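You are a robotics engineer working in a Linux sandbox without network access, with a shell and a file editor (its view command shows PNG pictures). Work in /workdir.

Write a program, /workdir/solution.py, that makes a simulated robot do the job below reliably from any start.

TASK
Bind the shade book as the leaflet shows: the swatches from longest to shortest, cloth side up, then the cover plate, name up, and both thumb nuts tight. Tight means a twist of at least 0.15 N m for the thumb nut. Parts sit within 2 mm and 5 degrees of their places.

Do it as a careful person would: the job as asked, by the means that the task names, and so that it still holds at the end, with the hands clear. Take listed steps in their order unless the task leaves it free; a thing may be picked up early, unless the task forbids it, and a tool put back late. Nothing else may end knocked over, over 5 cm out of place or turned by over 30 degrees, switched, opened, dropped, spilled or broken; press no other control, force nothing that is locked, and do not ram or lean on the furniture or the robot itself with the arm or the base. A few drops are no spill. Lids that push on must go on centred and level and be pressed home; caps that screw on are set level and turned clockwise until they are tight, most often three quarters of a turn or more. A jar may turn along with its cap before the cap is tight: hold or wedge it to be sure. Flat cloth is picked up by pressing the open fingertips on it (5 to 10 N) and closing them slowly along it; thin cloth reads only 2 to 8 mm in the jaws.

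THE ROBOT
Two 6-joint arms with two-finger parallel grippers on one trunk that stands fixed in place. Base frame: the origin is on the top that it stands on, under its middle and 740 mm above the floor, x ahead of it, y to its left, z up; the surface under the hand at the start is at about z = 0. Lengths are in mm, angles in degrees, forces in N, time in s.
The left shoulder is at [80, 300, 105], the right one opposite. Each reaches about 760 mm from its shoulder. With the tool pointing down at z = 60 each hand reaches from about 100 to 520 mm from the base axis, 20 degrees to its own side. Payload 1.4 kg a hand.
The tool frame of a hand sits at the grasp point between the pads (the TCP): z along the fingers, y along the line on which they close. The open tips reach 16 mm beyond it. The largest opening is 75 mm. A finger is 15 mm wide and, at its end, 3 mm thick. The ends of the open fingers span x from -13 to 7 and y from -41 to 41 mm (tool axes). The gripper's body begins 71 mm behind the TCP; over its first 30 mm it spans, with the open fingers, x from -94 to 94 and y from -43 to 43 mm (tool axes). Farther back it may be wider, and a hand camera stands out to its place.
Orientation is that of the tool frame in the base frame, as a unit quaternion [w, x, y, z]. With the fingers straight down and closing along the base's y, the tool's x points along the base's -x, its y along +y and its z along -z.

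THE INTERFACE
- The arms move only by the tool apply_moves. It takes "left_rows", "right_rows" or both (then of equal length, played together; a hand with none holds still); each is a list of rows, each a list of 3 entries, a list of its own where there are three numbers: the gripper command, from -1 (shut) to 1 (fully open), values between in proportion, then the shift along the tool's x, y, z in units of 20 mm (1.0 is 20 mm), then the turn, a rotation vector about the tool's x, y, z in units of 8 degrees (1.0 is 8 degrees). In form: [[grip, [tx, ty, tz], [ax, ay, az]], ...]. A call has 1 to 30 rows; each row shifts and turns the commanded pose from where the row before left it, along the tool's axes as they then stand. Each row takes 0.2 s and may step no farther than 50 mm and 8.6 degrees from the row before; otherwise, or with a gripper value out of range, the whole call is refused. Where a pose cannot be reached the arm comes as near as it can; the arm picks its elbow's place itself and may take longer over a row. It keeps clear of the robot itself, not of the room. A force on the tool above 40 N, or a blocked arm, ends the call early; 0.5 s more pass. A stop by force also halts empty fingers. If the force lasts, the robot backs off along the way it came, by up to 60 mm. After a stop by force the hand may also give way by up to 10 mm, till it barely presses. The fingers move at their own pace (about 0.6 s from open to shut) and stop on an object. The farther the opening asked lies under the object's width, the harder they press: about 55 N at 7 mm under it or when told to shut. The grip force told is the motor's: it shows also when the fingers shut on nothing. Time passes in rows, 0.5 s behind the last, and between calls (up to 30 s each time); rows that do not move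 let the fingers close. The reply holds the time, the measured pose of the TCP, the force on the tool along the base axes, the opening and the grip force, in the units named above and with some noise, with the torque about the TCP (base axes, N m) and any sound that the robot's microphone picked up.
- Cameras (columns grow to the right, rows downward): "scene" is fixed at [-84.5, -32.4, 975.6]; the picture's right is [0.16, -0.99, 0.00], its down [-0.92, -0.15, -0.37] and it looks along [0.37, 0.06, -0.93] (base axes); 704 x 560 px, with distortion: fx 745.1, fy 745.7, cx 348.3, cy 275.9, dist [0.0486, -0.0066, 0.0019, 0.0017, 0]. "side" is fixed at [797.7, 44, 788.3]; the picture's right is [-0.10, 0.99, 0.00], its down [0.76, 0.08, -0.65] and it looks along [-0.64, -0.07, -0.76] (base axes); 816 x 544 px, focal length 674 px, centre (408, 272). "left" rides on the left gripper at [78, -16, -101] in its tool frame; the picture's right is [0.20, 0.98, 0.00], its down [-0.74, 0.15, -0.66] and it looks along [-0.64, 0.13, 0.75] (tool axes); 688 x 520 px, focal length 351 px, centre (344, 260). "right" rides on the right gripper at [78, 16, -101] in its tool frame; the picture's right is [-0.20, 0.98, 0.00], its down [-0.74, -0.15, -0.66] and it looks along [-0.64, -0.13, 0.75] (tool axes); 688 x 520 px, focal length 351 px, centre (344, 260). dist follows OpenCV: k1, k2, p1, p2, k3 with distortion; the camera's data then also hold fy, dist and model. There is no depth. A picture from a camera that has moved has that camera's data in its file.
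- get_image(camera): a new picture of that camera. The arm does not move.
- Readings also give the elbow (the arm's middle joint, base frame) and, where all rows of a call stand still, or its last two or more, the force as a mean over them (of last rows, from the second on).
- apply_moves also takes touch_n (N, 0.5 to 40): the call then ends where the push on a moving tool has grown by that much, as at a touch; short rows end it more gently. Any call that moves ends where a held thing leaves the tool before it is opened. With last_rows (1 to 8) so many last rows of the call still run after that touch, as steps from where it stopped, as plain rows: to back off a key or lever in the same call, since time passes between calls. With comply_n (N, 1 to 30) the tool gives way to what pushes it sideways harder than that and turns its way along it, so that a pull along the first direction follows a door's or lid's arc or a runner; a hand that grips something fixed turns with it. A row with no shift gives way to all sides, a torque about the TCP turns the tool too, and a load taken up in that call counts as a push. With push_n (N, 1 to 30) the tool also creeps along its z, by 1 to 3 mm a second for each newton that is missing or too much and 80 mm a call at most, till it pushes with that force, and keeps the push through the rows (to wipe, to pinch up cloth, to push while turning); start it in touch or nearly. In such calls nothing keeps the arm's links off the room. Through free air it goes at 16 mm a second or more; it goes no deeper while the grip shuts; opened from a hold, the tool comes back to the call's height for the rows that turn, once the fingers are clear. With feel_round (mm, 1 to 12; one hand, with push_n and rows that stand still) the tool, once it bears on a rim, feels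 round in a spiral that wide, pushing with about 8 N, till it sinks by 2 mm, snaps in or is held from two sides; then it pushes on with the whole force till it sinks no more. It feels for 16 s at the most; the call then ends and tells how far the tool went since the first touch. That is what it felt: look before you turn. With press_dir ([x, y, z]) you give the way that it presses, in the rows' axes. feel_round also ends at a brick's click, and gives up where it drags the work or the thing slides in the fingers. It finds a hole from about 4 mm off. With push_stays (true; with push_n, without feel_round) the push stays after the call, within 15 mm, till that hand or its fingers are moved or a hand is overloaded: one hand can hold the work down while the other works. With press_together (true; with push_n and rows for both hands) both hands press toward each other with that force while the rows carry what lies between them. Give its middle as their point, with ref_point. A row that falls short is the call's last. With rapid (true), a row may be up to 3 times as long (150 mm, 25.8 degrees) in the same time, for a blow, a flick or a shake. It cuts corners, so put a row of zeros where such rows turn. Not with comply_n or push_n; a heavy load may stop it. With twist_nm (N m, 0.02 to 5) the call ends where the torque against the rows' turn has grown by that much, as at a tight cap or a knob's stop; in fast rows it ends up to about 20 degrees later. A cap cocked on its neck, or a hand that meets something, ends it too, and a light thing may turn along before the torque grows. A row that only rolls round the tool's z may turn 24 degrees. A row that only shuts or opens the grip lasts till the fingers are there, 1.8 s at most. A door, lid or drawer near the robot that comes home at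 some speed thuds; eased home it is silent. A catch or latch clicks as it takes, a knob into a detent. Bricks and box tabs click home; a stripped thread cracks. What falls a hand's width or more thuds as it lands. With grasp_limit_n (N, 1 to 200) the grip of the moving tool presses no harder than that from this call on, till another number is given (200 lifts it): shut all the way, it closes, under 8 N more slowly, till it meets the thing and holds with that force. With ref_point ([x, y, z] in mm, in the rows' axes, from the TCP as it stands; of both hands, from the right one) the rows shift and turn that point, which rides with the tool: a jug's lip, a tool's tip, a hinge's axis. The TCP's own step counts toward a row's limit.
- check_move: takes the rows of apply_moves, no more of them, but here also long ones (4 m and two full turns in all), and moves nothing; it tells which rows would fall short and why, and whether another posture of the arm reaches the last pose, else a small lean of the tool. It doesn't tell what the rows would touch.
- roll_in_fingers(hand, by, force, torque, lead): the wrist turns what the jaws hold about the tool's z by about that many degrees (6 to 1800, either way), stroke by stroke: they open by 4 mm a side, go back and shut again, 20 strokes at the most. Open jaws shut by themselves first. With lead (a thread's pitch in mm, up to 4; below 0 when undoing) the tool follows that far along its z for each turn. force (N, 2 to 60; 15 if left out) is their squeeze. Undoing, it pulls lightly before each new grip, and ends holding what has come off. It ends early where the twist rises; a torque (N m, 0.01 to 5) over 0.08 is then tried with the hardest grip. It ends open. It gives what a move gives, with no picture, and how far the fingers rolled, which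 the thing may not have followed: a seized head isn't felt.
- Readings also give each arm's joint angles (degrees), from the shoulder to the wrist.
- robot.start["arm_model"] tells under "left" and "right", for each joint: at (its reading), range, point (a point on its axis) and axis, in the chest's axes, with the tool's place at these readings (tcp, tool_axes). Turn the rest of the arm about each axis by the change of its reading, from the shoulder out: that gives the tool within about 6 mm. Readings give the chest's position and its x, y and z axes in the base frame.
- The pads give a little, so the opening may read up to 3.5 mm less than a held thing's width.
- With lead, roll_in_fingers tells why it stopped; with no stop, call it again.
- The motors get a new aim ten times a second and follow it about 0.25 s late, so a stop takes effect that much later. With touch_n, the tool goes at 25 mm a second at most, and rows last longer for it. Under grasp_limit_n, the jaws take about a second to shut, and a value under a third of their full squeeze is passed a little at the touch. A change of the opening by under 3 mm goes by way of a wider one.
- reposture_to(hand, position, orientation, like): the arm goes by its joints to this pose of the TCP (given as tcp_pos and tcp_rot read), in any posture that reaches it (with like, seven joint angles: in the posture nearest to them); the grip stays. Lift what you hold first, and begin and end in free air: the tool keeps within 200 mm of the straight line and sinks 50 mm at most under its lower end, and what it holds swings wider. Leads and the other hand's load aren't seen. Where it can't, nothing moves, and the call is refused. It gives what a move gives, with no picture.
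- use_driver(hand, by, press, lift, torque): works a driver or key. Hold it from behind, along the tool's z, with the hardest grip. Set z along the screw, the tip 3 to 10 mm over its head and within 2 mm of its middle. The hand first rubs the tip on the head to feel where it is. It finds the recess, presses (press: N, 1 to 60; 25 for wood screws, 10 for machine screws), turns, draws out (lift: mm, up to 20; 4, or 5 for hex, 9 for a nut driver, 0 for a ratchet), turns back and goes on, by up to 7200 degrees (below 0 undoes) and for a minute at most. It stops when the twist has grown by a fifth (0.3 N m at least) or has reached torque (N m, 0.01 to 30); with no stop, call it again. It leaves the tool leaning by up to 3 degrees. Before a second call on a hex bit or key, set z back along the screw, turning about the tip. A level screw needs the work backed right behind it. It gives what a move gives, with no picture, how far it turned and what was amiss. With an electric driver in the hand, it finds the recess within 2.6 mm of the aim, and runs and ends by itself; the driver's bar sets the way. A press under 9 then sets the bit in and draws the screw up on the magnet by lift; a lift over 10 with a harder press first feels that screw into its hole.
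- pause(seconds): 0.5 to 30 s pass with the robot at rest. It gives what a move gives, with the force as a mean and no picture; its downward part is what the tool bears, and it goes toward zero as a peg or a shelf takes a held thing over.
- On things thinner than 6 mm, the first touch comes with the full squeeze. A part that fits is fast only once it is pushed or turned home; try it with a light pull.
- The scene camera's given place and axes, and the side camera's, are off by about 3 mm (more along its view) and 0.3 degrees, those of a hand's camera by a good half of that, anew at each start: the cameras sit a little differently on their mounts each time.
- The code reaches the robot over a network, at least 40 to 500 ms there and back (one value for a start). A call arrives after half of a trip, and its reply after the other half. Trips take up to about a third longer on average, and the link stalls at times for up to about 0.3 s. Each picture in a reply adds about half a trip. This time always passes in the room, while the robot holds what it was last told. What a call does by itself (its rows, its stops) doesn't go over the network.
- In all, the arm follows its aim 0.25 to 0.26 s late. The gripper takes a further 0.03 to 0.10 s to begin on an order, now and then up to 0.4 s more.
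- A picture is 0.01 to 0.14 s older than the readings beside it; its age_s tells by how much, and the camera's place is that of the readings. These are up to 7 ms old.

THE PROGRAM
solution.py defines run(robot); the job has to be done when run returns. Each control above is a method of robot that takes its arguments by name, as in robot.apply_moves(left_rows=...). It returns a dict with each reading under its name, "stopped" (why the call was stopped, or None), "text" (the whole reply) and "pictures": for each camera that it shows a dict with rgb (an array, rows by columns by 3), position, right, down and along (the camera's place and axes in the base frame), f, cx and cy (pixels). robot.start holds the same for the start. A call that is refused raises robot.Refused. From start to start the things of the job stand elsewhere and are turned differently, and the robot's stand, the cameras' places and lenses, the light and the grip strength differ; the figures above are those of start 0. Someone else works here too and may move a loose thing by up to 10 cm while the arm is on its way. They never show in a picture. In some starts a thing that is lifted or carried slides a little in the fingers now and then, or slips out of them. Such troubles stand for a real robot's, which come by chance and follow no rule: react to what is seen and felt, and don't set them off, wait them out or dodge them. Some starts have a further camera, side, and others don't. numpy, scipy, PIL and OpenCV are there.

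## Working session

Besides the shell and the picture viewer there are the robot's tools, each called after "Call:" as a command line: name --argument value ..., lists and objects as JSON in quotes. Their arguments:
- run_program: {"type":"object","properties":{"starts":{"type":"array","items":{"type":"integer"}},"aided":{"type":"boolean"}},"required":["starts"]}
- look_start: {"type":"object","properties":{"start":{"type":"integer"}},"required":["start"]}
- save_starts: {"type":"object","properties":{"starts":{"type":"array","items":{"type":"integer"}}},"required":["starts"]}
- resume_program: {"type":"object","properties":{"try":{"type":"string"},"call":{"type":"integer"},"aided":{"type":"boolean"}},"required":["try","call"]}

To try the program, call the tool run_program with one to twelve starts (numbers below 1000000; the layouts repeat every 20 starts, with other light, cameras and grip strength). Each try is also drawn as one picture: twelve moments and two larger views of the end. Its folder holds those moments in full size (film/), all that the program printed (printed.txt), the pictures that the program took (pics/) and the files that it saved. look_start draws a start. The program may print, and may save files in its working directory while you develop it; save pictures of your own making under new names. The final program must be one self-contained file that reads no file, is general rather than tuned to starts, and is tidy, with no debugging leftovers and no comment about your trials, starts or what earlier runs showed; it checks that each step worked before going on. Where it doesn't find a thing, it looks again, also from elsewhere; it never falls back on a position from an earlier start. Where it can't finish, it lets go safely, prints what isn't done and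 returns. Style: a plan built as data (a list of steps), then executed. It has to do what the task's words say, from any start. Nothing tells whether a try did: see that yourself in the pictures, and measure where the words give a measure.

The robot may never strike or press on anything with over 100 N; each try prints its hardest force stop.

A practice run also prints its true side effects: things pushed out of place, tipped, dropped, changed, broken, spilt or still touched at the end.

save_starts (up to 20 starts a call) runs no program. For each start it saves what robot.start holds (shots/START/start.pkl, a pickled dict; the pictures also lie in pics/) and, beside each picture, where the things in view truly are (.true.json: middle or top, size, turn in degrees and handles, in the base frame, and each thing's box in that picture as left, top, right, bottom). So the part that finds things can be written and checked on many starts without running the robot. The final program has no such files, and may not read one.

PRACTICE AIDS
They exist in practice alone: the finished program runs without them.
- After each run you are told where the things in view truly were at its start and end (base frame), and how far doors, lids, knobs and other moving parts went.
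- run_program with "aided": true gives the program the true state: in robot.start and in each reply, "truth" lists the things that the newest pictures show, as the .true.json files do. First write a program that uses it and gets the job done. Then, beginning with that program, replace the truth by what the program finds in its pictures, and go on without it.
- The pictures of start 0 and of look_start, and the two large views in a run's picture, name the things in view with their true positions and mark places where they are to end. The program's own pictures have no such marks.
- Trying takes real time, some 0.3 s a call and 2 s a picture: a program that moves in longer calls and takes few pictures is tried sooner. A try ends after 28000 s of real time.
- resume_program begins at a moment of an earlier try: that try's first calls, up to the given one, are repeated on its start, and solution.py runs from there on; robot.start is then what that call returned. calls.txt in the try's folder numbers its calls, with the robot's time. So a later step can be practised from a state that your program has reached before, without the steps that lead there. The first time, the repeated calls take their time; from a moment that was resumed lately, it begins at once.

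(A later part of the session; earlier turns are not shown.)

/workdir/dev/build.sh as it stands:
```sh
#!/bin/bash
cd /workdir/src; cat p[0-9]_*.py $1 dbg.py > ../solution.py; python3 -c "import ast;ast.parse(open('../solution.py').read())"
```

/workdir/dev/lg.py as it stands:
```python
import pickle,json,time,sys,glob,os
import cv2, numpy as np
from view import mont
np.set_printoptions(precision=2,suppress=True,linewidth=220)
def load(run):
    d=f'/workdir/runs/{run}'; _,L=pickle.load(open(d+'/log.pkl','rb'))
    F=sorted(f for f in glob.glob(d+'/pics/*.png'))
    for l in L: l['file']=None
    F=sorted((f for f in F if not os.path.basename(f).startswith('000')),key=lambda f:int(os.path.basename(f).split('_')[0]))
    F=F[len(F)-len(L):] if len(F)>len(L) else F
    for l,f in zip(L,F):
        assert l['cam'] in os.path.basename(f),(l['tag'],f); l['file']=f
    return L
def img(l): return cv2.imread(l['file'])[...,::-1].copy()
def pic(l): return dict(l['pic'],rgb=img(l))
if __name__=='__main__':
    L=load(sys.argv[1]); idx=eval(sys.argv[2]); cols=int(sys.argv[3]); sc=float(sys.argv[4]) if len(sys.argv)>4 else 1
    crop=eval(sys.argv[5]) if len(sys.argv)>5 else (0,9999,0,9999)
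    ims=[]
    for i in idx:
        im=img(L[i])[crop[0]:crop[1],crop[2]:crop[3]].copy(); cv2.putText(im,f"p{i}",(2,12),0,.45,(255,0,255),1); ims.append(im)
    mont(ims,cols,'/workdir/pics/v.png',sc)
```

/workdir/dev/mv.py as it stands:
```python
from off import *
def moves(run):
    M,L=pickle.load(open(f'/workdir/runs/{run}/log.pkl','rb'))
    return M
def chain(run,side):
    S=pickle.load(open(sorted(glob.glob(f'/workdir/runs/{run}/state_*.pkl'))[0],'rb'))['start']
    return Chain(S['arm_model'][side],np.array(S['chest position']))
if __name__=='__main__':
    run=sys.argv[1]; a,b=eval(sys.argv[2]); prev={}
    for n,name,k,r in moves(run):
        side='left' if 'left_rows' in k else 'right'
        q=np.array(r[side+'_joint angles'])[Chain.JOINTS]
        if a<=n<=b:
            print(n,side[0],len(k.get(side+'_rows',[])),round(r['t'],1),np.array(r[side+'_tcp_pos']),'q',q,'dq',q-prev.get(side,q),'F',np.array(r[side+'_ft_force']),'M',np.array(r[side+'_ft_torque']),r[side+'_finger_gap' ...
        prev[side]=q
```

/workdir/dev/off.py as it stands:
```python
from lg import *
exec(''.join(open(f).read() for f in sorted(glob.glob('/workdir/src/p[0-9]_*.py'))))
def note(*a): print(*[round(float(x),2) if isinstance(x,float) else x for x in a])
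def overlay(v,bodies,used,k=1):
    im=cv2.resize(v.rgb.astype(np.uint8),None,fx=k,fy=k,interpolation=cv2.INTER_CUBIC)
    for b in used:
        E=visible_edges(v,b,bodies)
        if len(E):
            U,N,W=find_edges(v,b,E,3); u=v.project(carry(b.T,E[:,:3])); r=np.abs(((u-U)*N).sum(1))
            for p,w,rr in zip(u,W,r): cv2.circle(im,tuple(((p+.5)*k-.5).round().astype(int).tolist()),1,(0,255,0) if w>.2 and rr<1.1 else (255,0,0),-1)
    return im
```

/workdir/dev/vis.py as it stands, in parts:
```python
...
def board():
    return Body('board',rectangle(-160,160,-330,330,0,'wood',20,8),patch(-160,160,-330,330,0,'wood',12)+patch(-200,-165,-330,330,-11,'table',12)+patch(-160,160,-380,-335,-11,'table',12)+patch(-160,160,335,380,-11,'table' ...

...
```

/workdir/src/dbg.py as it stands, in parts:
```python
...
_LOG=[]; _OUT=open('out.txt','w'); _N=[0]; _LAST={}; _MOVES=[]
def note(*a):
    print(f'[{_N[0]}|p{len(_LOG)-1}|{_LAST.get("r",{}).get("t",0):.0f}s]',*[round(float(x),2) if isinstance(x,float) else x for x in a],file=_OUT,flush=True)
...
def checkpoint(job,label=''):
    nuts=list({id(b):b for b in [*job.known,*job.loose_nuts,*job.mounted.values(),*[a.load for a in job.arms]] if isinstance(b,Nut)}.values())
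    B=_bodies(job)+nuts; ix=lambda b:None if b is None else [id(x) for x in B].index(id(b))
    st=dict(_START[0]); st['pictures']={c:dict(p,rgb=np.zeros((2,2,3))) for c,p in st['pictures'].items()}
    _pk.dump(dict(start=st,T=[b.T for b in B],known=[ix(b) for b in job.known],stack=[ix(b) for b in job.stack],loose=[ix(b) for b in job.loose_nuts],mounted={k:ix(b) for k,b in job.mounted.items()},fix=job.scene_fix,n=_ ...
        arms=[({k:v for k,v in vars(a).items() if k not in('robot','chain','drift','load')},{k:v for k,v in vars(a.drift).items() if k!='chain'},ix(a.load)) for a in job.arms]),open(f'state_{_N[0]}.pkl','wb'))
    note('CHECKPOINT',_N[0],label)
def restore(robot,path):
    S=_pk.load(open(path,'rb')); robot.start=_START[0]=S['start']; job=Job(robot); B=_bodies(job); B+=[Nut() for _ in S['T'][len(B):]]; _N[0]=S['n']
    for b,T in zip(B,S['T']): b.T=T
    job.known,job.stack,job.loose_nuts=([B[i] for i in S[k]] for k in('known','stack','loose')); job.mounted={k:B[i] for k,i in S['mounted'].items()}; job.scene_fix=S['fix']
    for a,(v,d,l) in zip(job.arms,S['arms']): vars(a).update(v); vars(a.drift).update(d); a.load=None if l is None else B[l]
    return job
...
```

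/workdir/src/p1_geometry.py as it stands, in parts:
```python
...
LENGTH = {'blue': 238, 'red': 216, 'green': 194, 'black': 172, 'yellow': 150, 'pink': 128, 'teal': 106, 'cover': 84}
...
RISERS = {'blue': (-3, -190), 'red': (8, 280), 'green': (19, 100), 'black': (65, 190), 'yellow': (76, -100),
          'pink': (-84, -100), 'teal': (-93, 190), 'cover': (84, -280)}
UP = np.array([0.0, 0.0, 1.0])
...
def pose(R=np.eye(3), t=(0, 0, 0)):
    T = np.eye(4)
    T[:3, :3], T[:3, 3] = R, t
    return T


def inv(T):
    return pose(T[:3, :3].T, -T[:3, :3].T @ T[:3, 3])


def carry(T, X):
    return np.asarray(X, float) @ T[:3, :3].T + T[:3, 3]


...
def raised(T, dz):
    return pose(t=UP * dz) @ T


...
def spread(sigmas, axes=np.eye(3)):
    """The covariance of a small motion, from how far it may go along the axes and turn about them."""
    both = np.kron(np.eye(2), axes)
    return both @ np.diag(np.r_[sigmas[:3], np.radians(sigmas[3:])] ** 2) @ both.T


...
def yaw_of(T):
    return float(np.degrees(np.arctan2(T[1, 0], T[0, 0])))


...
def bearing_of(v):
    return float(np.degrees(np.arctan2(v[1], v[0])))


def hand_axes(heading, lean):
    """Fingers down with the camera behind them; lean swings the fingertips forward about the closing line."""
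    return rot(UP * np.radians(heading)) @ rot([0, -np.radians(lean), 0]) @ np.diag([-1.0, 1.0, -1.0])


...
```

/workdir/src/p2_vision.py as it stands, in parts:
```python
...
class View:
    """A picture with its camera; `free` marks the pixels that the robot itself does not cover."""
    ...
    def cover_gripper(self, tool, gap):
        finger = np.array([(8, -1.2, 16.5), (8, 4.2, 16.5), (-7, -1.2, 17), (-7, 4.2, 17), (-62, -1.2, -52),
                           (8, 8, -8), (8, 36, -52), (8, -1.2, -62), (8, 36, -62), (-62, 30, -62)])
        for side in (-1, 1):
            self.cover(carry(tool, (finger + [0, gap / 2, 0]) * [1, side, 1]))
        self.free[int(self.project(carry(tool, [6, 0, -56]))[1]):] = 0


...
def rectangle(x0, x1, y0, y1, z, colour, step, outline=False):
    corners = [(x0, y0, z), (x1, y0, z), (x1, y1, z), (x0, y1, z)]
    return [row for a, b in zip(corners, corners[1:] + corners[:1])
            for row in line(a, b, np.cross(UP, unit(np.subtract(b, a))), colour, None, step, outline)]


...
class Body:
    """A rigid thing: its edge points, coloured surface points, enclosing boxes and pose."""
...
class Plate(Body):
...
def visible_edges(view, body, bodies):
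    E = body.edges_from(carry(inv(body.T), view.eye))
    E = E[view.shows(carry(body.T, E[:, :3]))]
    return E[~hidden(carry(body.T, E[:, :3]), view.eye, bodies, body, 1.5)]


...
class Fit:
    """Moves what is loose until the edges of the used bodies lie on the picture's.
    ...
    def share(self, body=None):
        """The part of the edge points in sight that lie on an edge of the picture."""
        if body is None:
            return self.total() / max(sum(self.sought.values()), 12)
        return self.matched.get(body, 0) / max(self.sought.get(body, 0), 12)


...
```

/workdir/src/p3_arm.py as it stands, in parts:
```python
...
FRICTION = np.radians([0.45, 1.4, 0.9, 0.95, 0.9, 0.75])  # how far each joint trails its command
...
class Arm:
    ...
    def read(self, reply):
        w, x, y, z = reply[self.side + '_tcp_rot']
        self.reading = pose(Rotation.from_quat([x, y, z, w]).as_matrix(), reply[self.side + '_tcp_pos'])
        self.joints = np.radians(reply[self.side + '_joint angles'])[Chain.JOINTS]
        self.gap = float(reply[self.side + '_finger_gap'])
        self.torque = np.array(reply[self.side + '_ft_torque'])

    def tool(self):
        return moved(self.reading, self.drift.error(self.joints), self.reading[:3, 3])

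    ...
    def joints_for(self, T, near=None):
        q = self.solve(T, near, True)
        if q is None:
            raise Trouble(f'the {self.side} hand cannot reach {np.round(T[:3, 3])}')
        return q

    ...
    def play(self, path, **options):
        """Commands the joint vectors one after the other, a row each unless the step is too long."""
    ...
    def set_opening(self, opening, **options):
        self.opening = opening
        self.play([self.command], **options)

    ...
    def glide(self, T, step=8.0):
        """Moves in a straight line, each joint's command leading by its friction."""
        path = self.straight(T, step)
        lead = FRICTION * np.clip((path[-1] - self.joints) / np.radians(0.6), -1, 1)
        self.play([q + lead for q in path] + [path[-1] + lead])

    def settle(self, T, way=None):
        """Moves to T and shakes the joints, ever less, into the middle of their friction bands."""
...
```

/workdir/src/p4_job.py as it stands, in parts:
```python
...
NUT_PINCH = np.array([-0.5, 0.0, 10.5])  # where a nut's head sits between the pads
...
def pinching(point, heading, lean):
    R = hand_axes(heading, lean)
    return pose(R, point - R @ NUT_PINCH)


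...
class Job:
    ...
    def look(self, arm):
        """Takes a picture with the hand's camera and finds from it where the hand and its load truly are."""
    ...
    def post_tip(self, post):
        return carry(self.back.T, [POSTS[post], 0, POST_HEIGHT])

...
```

View /workdir/runs/011_start22/film.png

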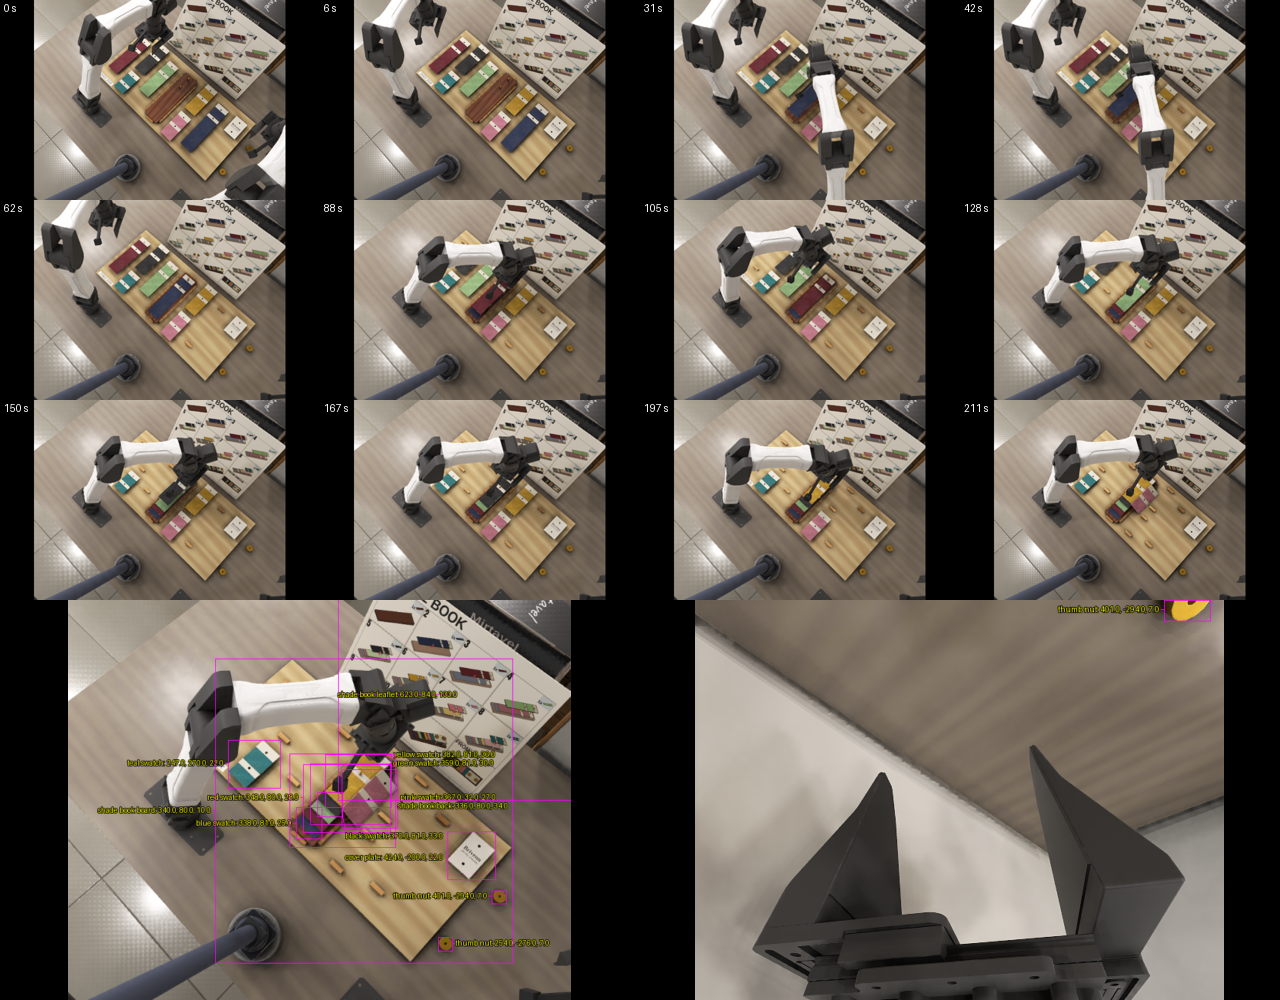

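```bash
cd /workdir/dev; cat > e9.py <<'EOF'


def tnut():
    t = _LOG[-1].get('truth') or []
    t = t['things'] if isinstance(t, dict) else t
    return [(x['centre'], x['yaw'], x['tilt'], x['foot_top_z']) for x in t if 'nut' in x['name'] and x['centre'][2] > 30]


def stroke(job, arm, point, a0, a1, lean, step=7.5, **options):
    q, path = arm.joints, []
    for a in np.linspace(a0, a1, int(abs(a1 - a0) / step) + 2):
        q = arm.joints_for(pinching(point, a, lean), q)
        path.append(q)
    path = np.array(path)
    lead = FRICTION * np.clip(np.gradient(path, axis=0) / np.radians(0.02 * step), -1, 1)
    try:
        arm.play(list(path + lead), **options)
    except Trouble as e:
        return str(e)


def run(robot):
    job = restore(robot, '/workdir/runs/011_start21/state_215.pkl')
    arm, post, lean = job.arms[0], 'far', 15
    job.known = [b for b in job.known if not isinstance(b, Nut)]
    tip = job.post_tip(post)
    mid = bearing_of(tip[:2] - arm.chain.foot)
    point = tip + UP * 2
    heading = lambda: (yaw_of(arm.tool() @ pose(hand_axes(0, lean).T)) - mid + 180) % 360 - 180
    def rep(tag):
        r = _LAST['r']
        note(tag, arm.gap, r[arm.side + '_gripper_force'], carry(arm.tool(), NUT_PINCH) - point, heading(), 'F', r[arm.side + '_ft_force'], r[arm.side + '_ft_torque'], 'lag', np.degrees(arm.command - arm.joints))
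    bias, tight = np.zeros(3), 0
    for k in range(22):
        arm.set_opening(40)
        stroke(job, arm, point + bias, mid + heading(), mid + 65, lean)
        rep('back')
        bias -= 0.5 * (carry(arm.tool(), NUT_PINCH) - point)
        arm.set_opening(0, grasp_limit_n=30)
        rep('shut')
        why = stroke(job, arm, point + bias * UP, mid + 65, mid - 65, lean, twist_nm=0.25)
        rep('turn')
        job.look(arm)
        note(tnut())
        if why:
            tight += 1
            checkpoint(job, 'stopped')
            arm.read(robot.pause(seconds=1))
            rep('pause')
            if tight == 2:
                break
    for limit in (30, 60):
        arm.set_opening(0, grasp_limit_n=limit)
        h = heading()
        for i in range(7):
            stroke(job, arm, point + bias * UP, mid + h - 3 * i, mid + h - 3 * i - 3, lean, 1.5)
            arm.read(robot.pause(seconds=0.5))
            rep(f'push {limit} {3*i+3}')
            job.look(arm)
            note(tnut())
        arm.set_opening(40)
    arm.glide(raised(arm.tool(), 35))
    r = _LAST['r']
    rep('before reposture')
    o = robot.reposture_to(hand='right', position=r['right_tcp_pos'], orientation=r['right_tcp_rot'], like=r['right_joint angles'])
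    note(o['text'][:600].replace('\n', ' | '))
    arm.read(o)
    arm.command = arm.joints
    rep('after')
    T = arm.tool()
    for i in range(3):
        arm.settle(T)
        rep('settled')
EOF
./build.sh ../dev/e9.py
```

```text
(no output)
```

Call:
resume_program --try "011_start21" --call 215 --aided true

```text
start 21: the program ran to its end; ended at 670 s after 133 calls; force stops 0; side effects: none; picture: runs/012_start21/film.png
truly, at the start (base frame, mm): blue swatch middle [287.0, -210.0, 22.0], turned -90.0 degrees; red swatch middle [298.0, 260.0, 22.0], turned -90.0 degrees; green swatch middle [309.0, 80.0, 22.0], turned -90.0 degrees; black swatch middle [355.0, 170.0, 22.0], turned -90.0 degrees; yellow swatch middle [366.0, -120.0, 22.0], turned -90.0 degrees; pink swatch middle [206.0, -120.0, 22.0], turned -90.0 degrees; teal swatch middle [197.0, 170.0, 22.0], turned -90.0 degrees; cover plate middle [374.0, -300.0, 22.0], turned -90.0 degrees; thumb nut middle [270.0, -364.0, 7.0], turned 61.0 degrees; thumb nut middle [184.0, -398.0, 7.0], turned 85.0 degrees; shade book leaflet middle [568.0, -44.0, 133.0], turned -91.0 degrees; shade book back middle [285.0, -20.0, 34.0], turned -90.0 degrees; shade book board middle [290.0, -20.0, 10.0], turned -90.0 degrees
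truly, at the end (base frame, mm): blue swatch middle [286.0, -20.0, 24.0], turned -90.0 degrees; red swatch middle [297.0, -20.0, 27.0], turned -90.0 degrees; green swatch middle [308.0, -20.0, 30.0], turned -91.0 degrees; black swatch middle [319.0, -20.0, 33.0], turned -91.0 degrees; yellow swatch middle [330.0, -20.0, 36.0], turned -91.0 degrees; pink swatch middle [341.0, -20.0, 39.0], turned -91.0 degrees; teal swatch middle [352.0, -21.0, 42.0], turned -91.0 degrees; cover plate middle [363.0, -21.0, 46.0], turned -90.0 degrees; thumb nut middle [270.0, -364.0, 7.0], turned 61.0 degrees; thumb nut middle [389.0, -21.0, 55.0], turned 71.0 degrees; shade book back middle [284.0, -20.0, 34.0], turned -91.0 degrees; shade book board middle [290.0, -20.0, 10.0], turned -90.0 degrees; shade book leaflet middle [568.0, -44.0, 133.0], turned -91.0 degrees
```

```bash
cd /workdir/runs; grep -v '  look' 012_start21/out.txt | cut -c1-200; ls 012_start21 012_start21/pics | head -50 | tr '\n' ' '
```

```text
[217|p-1|407s] back 40.4 0.1 [-1.38  2.05 -0.25] 63.7 F [-6.4, -4.0, -1.4] [0.02, -0.09, -0.04] lag [-0.43  1.5  -1.14  1.57 -1.04 -2.34]
[218|p-1|408s] shut 23.5 28.2 [-1.67  1.72 -0.14] 65.49 F [-5.2, -3.4, 1.0] [-0.02, -0.02, -0.09] lag [-0.43  1.5  -1.04  1.07 -0.84 -0.54]
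[219|p-1|414s] turn 23.5 27.1 [ 1.95 -0.96  0.  ] -63.51 F [-4.7, -5.1, 0.5] [0.14, -0.12, 0.05] lag [ 0.31  1.2  -0.6   1.16  0.92  2.49]
[220|p0|414s] [([390.0, -21.0, 59.0], 10.0, 0, [51.0, 66.0])]
[222|p0|420s] back 40.6 0.1 [-1.09  2.37 -0.53] 63.76 F [-5.9, -3.6, -0.8] [-0.03, -0.09, -0.03] lag [-0.59  1.58 -1.24  1.73 -1.05 -2.51]
[223|p0|421s] shut 23.9 27.7 [-1.48  1.92 -0.5 ] 65.58 F [-4.7, -2.4, 0.0] [-0.01, -0.1, -0.09] lag [-0.49  1.48 -1.24  1.33 -0.85 -0.71]
[224|p0|427s] turn 23.8 27.4 [ 1.75 -1.24 -0.32] -63.43 F [-5.0, -5.6, 0.7] [0.16, -0.13, 0.06] lag [ 0.4   1.52 -1.38  1.78  1.01  2.65]
[225|p1|427s] [([390.0, -21.0, 58.0], -122.0, 0, [51.0, 65.0])]
[227|p1|434s] back 39.5 0.1 [-1.18  0.33 -0.66] 64.93 F [-4.8, -3.4, -2.3] [-0.01, -0.03, -0.04] lag [-0.56  1.41 -1.08  1.19 -0.96 -1.38]
[228|p1|435s] shut 24.0 27.6 [-1.22  0.31 -0.67] 65.6 F [-4.9, -3.2, 0.0] [0.0, -0.04, -0.01] lag [-0.56  1.41 -1.08  1.09 -0.96 -0.68]
[229|p1|440s] turn 24.0 27.5 [ 0.5  -0.44  0.08] -63.63 F [-5.0, -5.0, 0.1] [0.17, -0.01, 0.08] lag [ 0.3   1.12 -0.63  1.05  1.32  2.31]
[230|p2|440s] [([390.0, -21.0, 58.0], 107.0, 0, [51.0, 65.0])]
[232|p2|447s] back 39.8 0.0 [-0.22  0.09 -0.65] 63.7 F [-5.7, -3.9, -1.1] [-0.06, -0.06, -0.08] lag [-0.53  1.5  -1.39  1.73 -1.07 -2.45]
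[233|p2|448s] shut 23.9 27.2 [-0.85 -0.38 -0.54] 65.53 F [-5.1, -3.4, 0.3] [-0.04, -0.09, -0.06] lag [-0.53  1.4  -1.09  1.03 -0.87 -0.65]
[234|p2|453s] turn 23.9 27.9 [ 0.29 -0.21  0.1 ] -63.51 F [-4.2, -4.8, 0.7] [0.17, 0.07, 0.07] lag [ 0.42  1.3  -0.96  1.29  1.55  2.49]
[235|p3|453s] [([390.0, -21.0, 58.0], -25.0, 0, [51.0, 65.0])]
[237|p3|459s] back 39.7 0.1 [0.38 0.72 0.23] 63.76 F [-4.9, -3.1, -2.0] [-0.01, -0.06, -0.03] lag [-0.54  1.51 -1.19  1.72 -1.07 -2.46]
[238|p3|461s] shut 24.1 27.5 [-0.38 -0.05 -0.1 ] 65.63 F [-6.1, -3.5, -0.6] [0.05, -0.28, -0.03] lag [-0.44  1.31 -0.99  0.92 -0.87 -0.56]
[239|p3|466s] turn 23.8 27.1 [ 0.7  -0.07  0.7 ] -63.31 F [-4.4, -4.9, -0.2] [0.18, 0.04, 0.08] lag [ 0.45  1.18 -0.58  1.03  1.56  2.77]
[240|p4|466s] [([390.0, -21.0, 57.0], -155.0, 0, [50.0, 64.0])]
[242|p4|473s] back 39.9 0.1 [ 0.43 -0.27 -0.12] 63.87 F [-5.3, -3.2, -1.4] [0.01, -0.06, -0.01] lag [-0.36  1.42 -1.21  1.64 -0.87 -2.18]
[243|p4|474s] shut 23.8 27.3 [ 0.02 -0.83 -0.29] 65.68 F [-5.7, -2.9, -0.4] [0.01, -0.23, -0.05] lag [-0.36  1.32 -1.01  0.94 -0.67 -0.38]
[244|p4|479s] turn 23.8 27.1 [ 0.24 -0.01  0.24] -63.34 F [-4.7, -5.7, 0.0] [0.18, 0.05, 0.09] lag [ 0.42  1.39 -1.11  1.56  1.66  2.7 ]
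[245|p5|479s] [([391.0, -21.0, 57.0], 74.0, 0, [50.0, 64.0])]
[247|p5|485s] back 39.8 0.1 [ 0.15 -0.19 -0.15] 63.87 F [-5.0, -2.8, -1.8] [0.0, -0.05, -0.05] lag [-0.43  1.5  -1.3   1.74 -0.96 -2.25]
[248|p5|487s] shut 23.4 28.2 [ 0.26 -0.44 -0.23] 65.6 F [-5.4, -3.4, 0.1] [0.01, -0.15, -0.06] lag [-0.43  1.3  -1.1   1.24 -0.86 -0.45]
[249|p5|492s] turn 23.4 27.4 [ 0.66 -0.6  -0.02] -63.36 F [-5.1, -5.2, 0.0] [0.18, 0.06, 0.06] lag [ 0.52  1.54 -1.37  1.8   1.75  2.66]
[250|p6|492s] [([391.0, -21.0, 57.0], -56.0, 0, [50.0, 64.0])]
[252|p6|498s] back 40.5 0.0 [0.52 1.02 0.37] 63.8 F [-5.7, -3.9, -2.6] [-0.01, -0.04, -0.05] lag [-0.41  1.1  -0.52  1.25 -0.86 -2.33]
[253|p6|500s] shut 22.7 26.6 [0.3  0.4  0.41] 65.54 F [-5.5, -3.6, 0.5] [-0.05, -0.09, -0.04] lag [-0.31  1.   -0.32  0.65 -0.66 -0.53]
[254|p6|506s] turn 22.2 28.1 [ 2.38 -0.74  0.74] -64.42 F [-4.2, -6.1, -0.3] [0.19, -0.07, 0.09] lag [ 0.47  1.01 -0.34  0.94  1.13  1.7 ]
[255|p7|506s] [([391.0, -21.0, 56.0], 177.0, 0, [49.0, 63.0])]
[257|p7|513s] back 40.3 0.0 [ 0.53 -0.42 -0.22] 63.79 F [-5.9, -3.5, -0.7] [-0.03, -0.08, -0.05] lag [-0.44  1.28 -0.97  1.55 -1.07 -2.26]
[258|p7|514s] shut 22.4 26.6 [ 0.31 -0.33  0.22] 65.62 F [-4.6, -1.6, 0.6] [0.01, -0.27, 0.01] lag [-0.34  0.98 -0.37  0.75 -0.77 -0.46]
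[259|p7|519s] turn 22.4 26.7 [0.9  0.02 0.94] -63.37 F [-3.5, -4.1, -0.5] [0.17, 0.07, 0.06] lag [ 0.41  1.02 -0.29  0.82  1.53  2.73]
[260|p8|519s] [([391.0, -20.0, 56.0], 46.0, 1, [49.0, 64.0])]
[262|p8|526s] back 39.7 0.1 [ 0.92 -0.68  0.39] 63.78 F [-6.7, -3.9, -1.6] [0.0, -0.03, -0.04] lag [-0.3   1.25 -0.87  1.45 -0.96 -2.22]
[263|p8|527s] shut 22.6 27.2 [ 0.13 -0.52 -0.34] 65.82 F [-5.4, -3.9, 0.4] [0.01, -0.14, -0.04] lag [-0.2   0.75 -0.17  0.45 -0.56 -0.22]
[264|p8|532s] turn 22.5 26.8 [ 0.9   0.11 -0.01] -63.14 F [-4.1, -4.2, 0.1] [0.14, 0.08, 0.11] lag [ 0.51  1.02 -0.44  1.    1.87  2.95]
[265|p9|532s] [([391.0, -21.0, 56.0], -89.0, 0, [49.0, 63.0])]
[267|p9|539s] back 39.5 0.1 [ 0.39 -0.02 -0.61] 64.61 F [-6.2, -3.3, -2.1] [-0.01, -0.11, -0.05] lag [-0.32  1.02 -0.57  1.17 -0.95 -1.34]
[268|p9|540s] shut 22.7 27.1 [ 0.53 -0.24 -0.51] 65.76 F [-3.4, -3.1, 0.3] [-0.01, -0.08, 0.0] lag [-0.32  1.02 -0.57  0.97 -0.85 -0.14]
[269|p9|545s] turn 22.6 27.3 [ 1.16 -0.33 -0.05] -63.3 F [-5.5, -5.4, 0.0] [0.16, -0.14, 0.05] lag [ 0.51  0.96 -0.47  1.11  1.86  2.72]
[270|p10|545s] [([391.0, -21.0, 56.0], 136.0, 0, [49.0, 63.0])]
[272|p10|551s] back 39.6 0.1 [ 0.08  0.42 -0.6 ] 63.9 F [-6.0, -3.2, -2.4] [-0.02, -0.1, 0.0] lag [-0.31  1.08 -0.67  1.41 -0.85 -2.22]
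[273|p10|552s] shut 22.7 27.9 [ 0.18  0.08 -0.66] 65.63 F [-5.4, -3.6, -0.4] [-0.05, -0.13, -0.01] lag [-0.21  0.88 -0.47  0.81 -0.65 -0.22]
[274|p10|557s] turn 22.4 25.4 [ 1.63 -0.18  0.16] -63.39 F [-4.0, -4.4, 0.5] [0.17, -0.05, 0.06] lag [ 0.61  1.16 -0.82  1.51  1.86  2.72]
[275|p11|557s] [([391.0, -21.0, 56.0], 2.0, 1, [48.0, 63.0])]
[277|p11|564s] back 39.6 0.0 [ 0.97  0.41 -0.05] 63.81 F [-5.4, -3.0, -1.9] [-0.05, -0.06, -0.04] lag [-0.23  0.64 -0.08  0.96 -0.85 -2.14]
[278|p11|566s] shut 23.4 27.1 [0.66 0.19 0.58] 65.55 F [-6.7, -2.6, 0.1] [-0.01, -0.2, 0.0] lag [-0.23  0.44  0.32  0.26 -0.55 -0.34]
[279|p11|571s] turn 23.1 25.5 [ 1.68 -0.84  0.68] -63.21 F [-4.7, -4.5, -0.1] [0.08, -0.03, 0.06] lag [ 0.61  1.08 -0.57  1.24  1.76  3.  ]
[280|p12|571s] [([391.0, -21.0, 55.0], -129.0, 0, [48.0, 62.0])]
[282|p12|577s] back 39.8 0.0 [ 0.19  0.21 -0.3 ] 63.89 F [-5.2, -3.9, -1.7] [-0.02, -0.06, 0.0] lag [-0.31  0.91 -0.48  1.39 -0.85 -2.12]
[283|p12|579s] shut 23.5 27.1 [ 0.4   0.08 -0.25] 65.77 F [-3.7, -4.1, 0.5] [-0.02, -0.21, -0.01] lag [-0.21  0.71 -0.28  0.79 -0.65 -0.22]
[284|p12|584s] turn 23.4 27.8 [ 1.88 -0.04  0.44] -61.76 F [-4.3, -5.1, 0.0] [0.14, 0.01, 0.36] lag [0.42 0.67 0.   1.   1.65 4.29]
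[285|p13|584s] [([391.0, -21.0, 55.0], 101.0, 1, [48.0, 62.0])]
[287|p13|590s] back 40.1 0.1 [ 0.89  0.34 -0.18] 63.73 F [-5.4, -3.3, -1.7] [-0.02, -0.07, -0.03] lag [-0.21  0.68 -0.16  1.3  -0.75 -2.21]
[288|p13|592s] shut 23.8 27.5 [ 0.17 -0.13 -0.05] 65.49 F [-7.1, -3.2, 1.0] [0.02, -0.25, -0.08] lag [-0.21  0.58  0.04  0.6  -0.55 -0.31]
[289|p13|596s] STOP apply_moves stopped in row 15 (right hand): the held thing left the tool; the commanded pose is now the measured one
[289|p13|596s] turn 0.0 43.5 [16.58  7.58  3.21] -18.62 F [0.2, 0.9, -0.2] [-0.06, 0.0, -0.04] lag [0. 0. 0. 0. 0. 0.]
[290|p14|596s] [([390.0, -21.0, 55.0], 92.0, 0, [48.0, 62.0])]
[290|p14|596s] CHECKPOINT 290 stopped
[291|p14|598s] pause 0.0 43.5 [17.16  7.1   2.69] -17.38 F [2.0, 1.4, 1.1] [-0.03, 0.04, -0.06] lag [ 0.   0.  -0.1  0.1  0.2  1.2]
[293|p14|603s] back 40.3 0.1 [-3.22 -3.47 -1.47] 65.59 F [-5.6, -3.2, -2.3] [-0.05, -0.05, -0.03] lag [-0.28  1.05 -1.09  0.75 -0.85 -0.29]
[294|p14|604s] shut 22.7 27.0 [-1.14 -2.36 -0.3 ] 67.67 F [-4.9, -3.5, 0.6] [0.01, -0.17, 0.0] lag [-0.28  0.85 -0.39  0.15 -0.75  1.91]
[295|p14|609s] STOP apply_moves stopped in row 13 (right hand): the held thing left the tool; the commanded pose is now the measured one
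[295|p14|609s] turn 0.4 0.2 [13.81 12.19  2.8 ] -8.09 F [-0.1, 2.0, 0.4] [-0.07, 0.01, -0.05] lag [0. 0. 0. 0. 0. 0.]
[296|p15|609s] [([389.0, -21.0, 55.0], 88.0, 0, [48.0, 62.0])]
[296|p15|609s] CHECKPOINT 296 stopped
[297|p15|611s] pause 0.4 0.1 [13.66 12.65  2.74] -7.12 F [-1.0, 1.1, -0.1] [-0.02, -0.02, -0.05] lag [0.  0.  0.  0.  0.2 1.1]
[300|p15|614s] push 30 3 0.4 0.4 [12.31 11.49  2.24] -8.26 F [2.5, 2.9, -0.2] [0.08, -0.05, 0.05] lag [-0.03  0.13 -0.2   4.26  1.21  2.53]
[301|p16|614s] [([389.0, -21.0, 55.0], 88.0, 0, [48.0, 62.0])]
[303|p16|618s] push 30 6 0.4 1.0 [12.57 11.2   2.6 ] -11.05 F [0.4, -0.8, -0.9] [0.07, -0.03, 0.09] lag [ 0.04  0.7  -0.38  4.34  1.2   2.75]
[304|p17|618s] [([389.0, -21.0, 55.0], 88.0, 0, [48.0, 62.0])]
[306|p17|620s] push 30 9 0.5 0.8 [12.67 10.72  2.76] -14.38 F [-1.3, -1.2, -2.5] [0.09, -0.04, 0.06] lag [ 0.05  0.9  -0.33  4.24  1.06  2.5 ]
[307|p18|620s] [([389.0, -21.0, 55.0], 88.0, 0, [48.0, 62.0])]
[309|p18|623s] push 30 12 0.4 1.0 [13.27 10.79  2.7 ] -17.07 F [-0.5, -1.0, -2.0] [0.06, -0.05, 0.09] lag [ 0.08  0.94 -0.46  4.42  0.99  2.79]
[310|p19|623s] [([389.0, -21.0, 55.0], 88.0, 0, [48.0, 62.0])]
[312|p19|626s] push 30 15 0.6 0.0 [13.35 10.19  3.03] -20.13 F [-2.3, -2.9, -2.3] [0.08, -0.02, 0.08] lag [-0.    0.95 -0.43  4.35  0.85  2.84]
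[313|p20|626s] [([389.0, -21.0, 55.0], 88.0, 0, [48.0, 62.0])]
[315|p20|629s] push 30 18 0.6 0.1 [13.75  9.74  3.19] -23.11 F [-1.8, -3.0, -2.0] [0.11, -0.05, 0.05] lag [ 0.14  1.01 -0.48  4.49  0.7   2.86]
[316|p21|629s] [([389.0, -21.0, 55.0], 89.0, 0, [48.0, 62.0])]
[318|p21|632s] push 30 21 0.6 0.1 [14.24  9.8   3.39] -26.21 F [1.5, 0.1, 0.4] [0.04, -0.03, 0.05] lag [ 0.16  1.12 -0.57  4.69  0.71  2.84]
[319|p22|632s] [([389.0, -21.0, 55.0], 89.0, 0, [48.0, 62.0])]
[323|p22|637s] push 60 3 22.6 57.1 [0.33 0.2  2.03] -26.31 F [-1.9, -1.7, -0.2] [-0.01, -0.03, 0.18] lag [ 0.04  1.1  -0.54  0.94  1.29  3.63]
[324|p23|637s] [([389.0, -21.0, 55.0], 88.0, 0, [48.0, 62.0])]
[326|p23|640s] push 60 6 22.6 56.8 [-0.96  0.6   1.71] -28.42 F [-3.7, -4.0, 0.2] [0.09, 0.02, 0.36] lag [ 0.02  1.28 -0.81  1.11  1.42  4.45]
[327|p24|640s] [([389.0, -21.0, 55.0], 86.0, 0, [48.0, 62.0])]
[329|p24|643s] push 60 9 22.6 57.0 [-0.52 -0.06  1.94] -31.25 F [-3.5, -5.0, -0.3] [0.19, 0.05, 0.41] lag [-0.    1.35 -0.86  1.21  1.48  4.64]
[330|p25|643s] [([389.0, -21.0, 55.0], 83.0, 0, [48.0, 62.0])]
[332|p25|646s] push 60 12 22.6 57.4 [-0.87 -0.03  1.99] -34.35 F [-2.5, -4.5, -0.5] [0.19, 0.01, 0.44] lag [ 0.03  1.34 -0.98  1.29  1.43  4.62]
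[333|p26|646s] [([389.0, -21.0, 55.0], 80.0, 0, [48.0, 62.0])]
[335|p26|649s] push 60 15 22.6 57.0 [-0.64 -0.16  2.49] -37.04 F [-1.0, -2.4, 1.4] [0.18, 0.06, 0.41] lag [ 0.04  1.33 -0.89  1.3   1.43  4.9 ]
[336|p27|649s] [([389.0, -21.0, 55.0], 78.0, 0, [48.0, 62.0])]
[338|p27|652s] push 60 18 22.6 57.2 [-0.81 -0.66  2.33] -39.72 F [-1.2, -2.2, 1.3] [0.04, 0.06, 0.43] lag [ 0.06  1.53 -1.26  1.66  1.41  5.29]
[339|p28|652s] [([389.0, -21.0, 55.0], 75.0, 0, [48.0, 62.0])]
[341|p28|655s] push 60 21 22.6 56.6 [-1.   -0.39  2.28] -42.93 F [-2.4, -2.6, 0.2] [0.13, 0.08, 0.44] lag [-0.02  1.52 -1.27  1.64  1.27  5.  ]
[342|p29|655s] [([389.0, -21.0, 55.0], 72.0, 0, [48.0, 62.0])]
[344|p29|658s] before reposture 39.4 0.0 [-4.51 -5.7  35.97] -43.86 F [-3.1, -3.4, -2.5] [0.02, -0.06, -0.05] lag [-0.02  0.83 -1.26  0.76  0.02  1.31]
[345|p29|659s] t: 659.1 | left_tcp_pos: [328.1, 432.0, 138.0] | left_tcp_rot: [0.061, -0.248, 0.967, -0.005] | left_ft_force: [0.6, -0.5, 0.1] | left_ft_torque: [-0.02, 0.0, -0.01] | left_finger_gap: 
[345|p29|659s] after 39.4 0.0 [-4.42 -6.19 36.27] -43.97 F [-0.8, -0.2, -0.9] [-0.01, -0.01, -0.02] lag [0. 0. 0. 0. 0. 0.]
[346|p29|662s] settled 39.4 0.0 [-4.63 -6.61 35.39] -43.88 F [-1.3, -1.2, -0.4] [-0.02, -0.04, -0.01] lag [ 0.02 -0.02 -0.06 -0.02  0.    0.02]
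[347|p29|666s] settled 39.4 0.2 [-5.55 -6.64 35.09] -43.9 F [-3.8, -4.1, -2.1] [-0.01, -0.01, 0.0] lag [-0.04 -0.02 -0.05 -0.08  0.    0.02]
[348|p29|670s] settled 39.4 0.1 [-5.95 -5.94 34.17] -43.77 F [-0.7, 0.4, -0.6] [0.0, 0.02, 0.01] lag [-0.1  -0.02 -0.17  0.04  0.06  0.08]
[348|p29|670s] real 395.36 cpu 10.1
012_start21: calls.txt film film.png log.pkl out.txt pics printed.txt solution.py state_290.pkl state_296.pkl  012_start21/pics: 252_right.json 252_right.png 258_right.json 258_right.png 263_right.json 263_right.png 269_right.json 269_right.png 275_right.json 275_right.png 280_right.json 280_right.png 286_right.json 286_right.png 291_right.json 291_right.png 297_right.json 297_right.png 302_right.json 302_right.png 307_right.json 307_right.png 313_right.json 313_right.png 318_right.json 318_right.png 324_right.json 324_right.png 329_right.json 329_right.png 335_right.json 335_right.png 341_right.json 341_right.png 346_right.json 346_right.png 349_right.json 
```

```bash
cd /workdir/dev; python3 - <<'EOF'
from mv import *
for run in ['010_start21','010_start22','010_start24','011_start23']:
    M=moves(run)
    for side in ('left','right'):
        g=[r[side+'_gripper_force'] for n,_,k,r in M if side+'_rows' in k and 50<r[side+'_finger_gap']<58]
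        print(run,side,np.round(np.percentile(g,[5,50,95]),1))
EOF
ls ../runs/011_start2*/pics | head -30 | tr '\n' ' '; cat u3.py | head -30
```

```text
010_start21 left [56.6 57.  57.4]
010_start21 right [56.9 57.2 57.5]
010_start22 left [53.5 54.  54.4]
010_start22 right [53.5 54.  54.3]
010_start24 left [57.4 57.8 58.4]
010_start24 right [57.5 58.  58.3]
011_start23 left [54.5 54.9 55.3]
011_start23 right [54.5 54.9 55.4]
../runs/011_start21/pics: 000_left.json 000_left.png 000_right.json 000_right.png 000_scene.json 000_scene.png 000_side.json 000_side.png 004_scene.json 004_scene.png 007_right.json 007_right.png 009_right.json 009_right.png 015_right.json 015_right.png 022_right.json 022_right.png 032_right.json 032_right.png 037_left.json 037_left.png 039_left.json 039_left.png 045_left.json 045_left.png 052_left.json 052_left.png 069_left.json from lg import *
exec(''.join(open(f'../src/{n}.py').read() for n in('p1_geometry','p2_vision')))
def plan(v,B,area,z,c,g=10):
    x,y=np.meshgrid(np.arange(area[1],area[0],-c),np.arange(area[3],area[2],-c),indexing='ij')
    X=carry(B,np.stack([x,y,np.full(x.shape,float(z)-11)],-1)); im=v.sample(v.project(X)).astype(np.uint8).copy()
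    for gx in range(int(area[0]//g+1)*g,int(area[1]),g):
        r=int(round((area[1]-gx)/c)); im[r,::6]=(0,0,255); cv2.putText(im,str(gx),(0,r),0,.35,(0,0,255))
    for gy in range(int(area[2]//g+1)*g,int(area[3]),g):
        r=int(round((area[3]-gy)/c)); im[::6,r]=(0,0,255); cv2.putText(im,str(gy),(r,10),0,.35,(0,0,255))
    return im
if __name__=='__main__':
    L=load('008_start4'); ims=[]
    for i,area,z in((12,(75,125,-220,-160),20),(14,(75,125,-220,-160),20),(15,(-130,-80,-220,-160),20),(35,(-130,-80,-220,-160),20),(14,(90,140,-70,-10),17),(12,(90,140,-70,-10),17)):
        v=View(pic(L[i])); v.T[:]=L[i]['T']; B=dict(L[i]['bodies'])['board']; ims.append(plan(v,B,area,z,.15))
    ims+= [cv2.resize(img(L[i])[r:r+83,c:c+100],(400,333),interpolation=cv2.INTER_CUBIC) for i,r,c in((25,160,290),(22,130,330))]
    L=load('008_start0'); ims+=[cv2.resize(img(L[i])[r:r+83,c:c+100],(400,333),interpolation=cv2.INTER_CUBIC) for i,r,c in((7,145,290),(9,140,275))]
    L=load('008_start19'); ims+=[cv2.resize(img(L[i])[r:r+83,c:c+100],(400,333),interpolation=cv2.INTER_CUBIC) for i,r,c in((9,135,290),(8,140,290))]
    mont(ims,4,'../pics/v.png')
```

```bash
cd /workdir/dev; cat > v2.py <<'EOF'
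from off import *
import collections
res=collections.defaultdict(list)
def rebuild(l):
    out=[]
    for n,T in l['bodies']:
        b={'board':Board,'back':Back,'posts':Posts,'nut':Nut}[n]() if n not in LENGTH else Plate(n); b.T=T; out.append(b)
    return out
if __name__=='__main__':
  for run in ['011_start21','011_start23','010_start22']:
    for l in load(run):
        if 'T' not in l: continue
        v=View(pic(l)); v.T=l['T']; v.cover_gripper(l['tool'],l['gap']); B=rebuild(l); board=B[0]
        for name,(x,y) in RISERS.items():
            for end,mid in (('tail',x-LENGTH[name]/2+18),('head',x+LENGTH[name]/2-13.5)):
                r=Body('r',rectangle(-5,5,-16,16,0,'riser',1.5)); T0=r.T=board.T@pose(t=(mid,y,9))
                if np.linalg.norm(r.T[:3,3]-v.eye)>260 or len(visible_edges(v,r,B[1:]))<50: continue
                f=Fit(v,B[1:],[r],{r:spread((3,1,0.01,.01,.01,.01))},(8,5,3,2))
                if f.share()>0.6: res[name,end].append([*(inv(T0)@r.T)[:2,3],f.share()])
  for k,v in res.items(): print(k,len(v),np.median(v,0),np.std(v,0))
EOF
python3 v2.py
```

```text
('green', 'head') 71 [0.16 0.01 0.95] [0.15 0.23 0.06]
('blue', 'head') 7 [0.16 0.15 0.9 ] [0.24 0.2  0.04]
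('yellow', 'tail') 26 [0.14 0.04 0.85] [0.26 0.2  0.07]
('blue', 'tail') 3 [0.89 0.26 0.83] [0.15 0.02 0.05]
('green', 'tail') 3 [ 0.91 -0.02  0.86] [0.1  0.04 0.02]
('black', 'tail') 3 [0.9  0.14 0.97] [0.03 0.17 0.05]
('yellow', 'head') 24 [0.26 0.08 0.9 ] [0.16 0.25 0.08]
('teal', 'head') 2 [0.04 0.02 0.76] [0.02 0.02 0.01]
```

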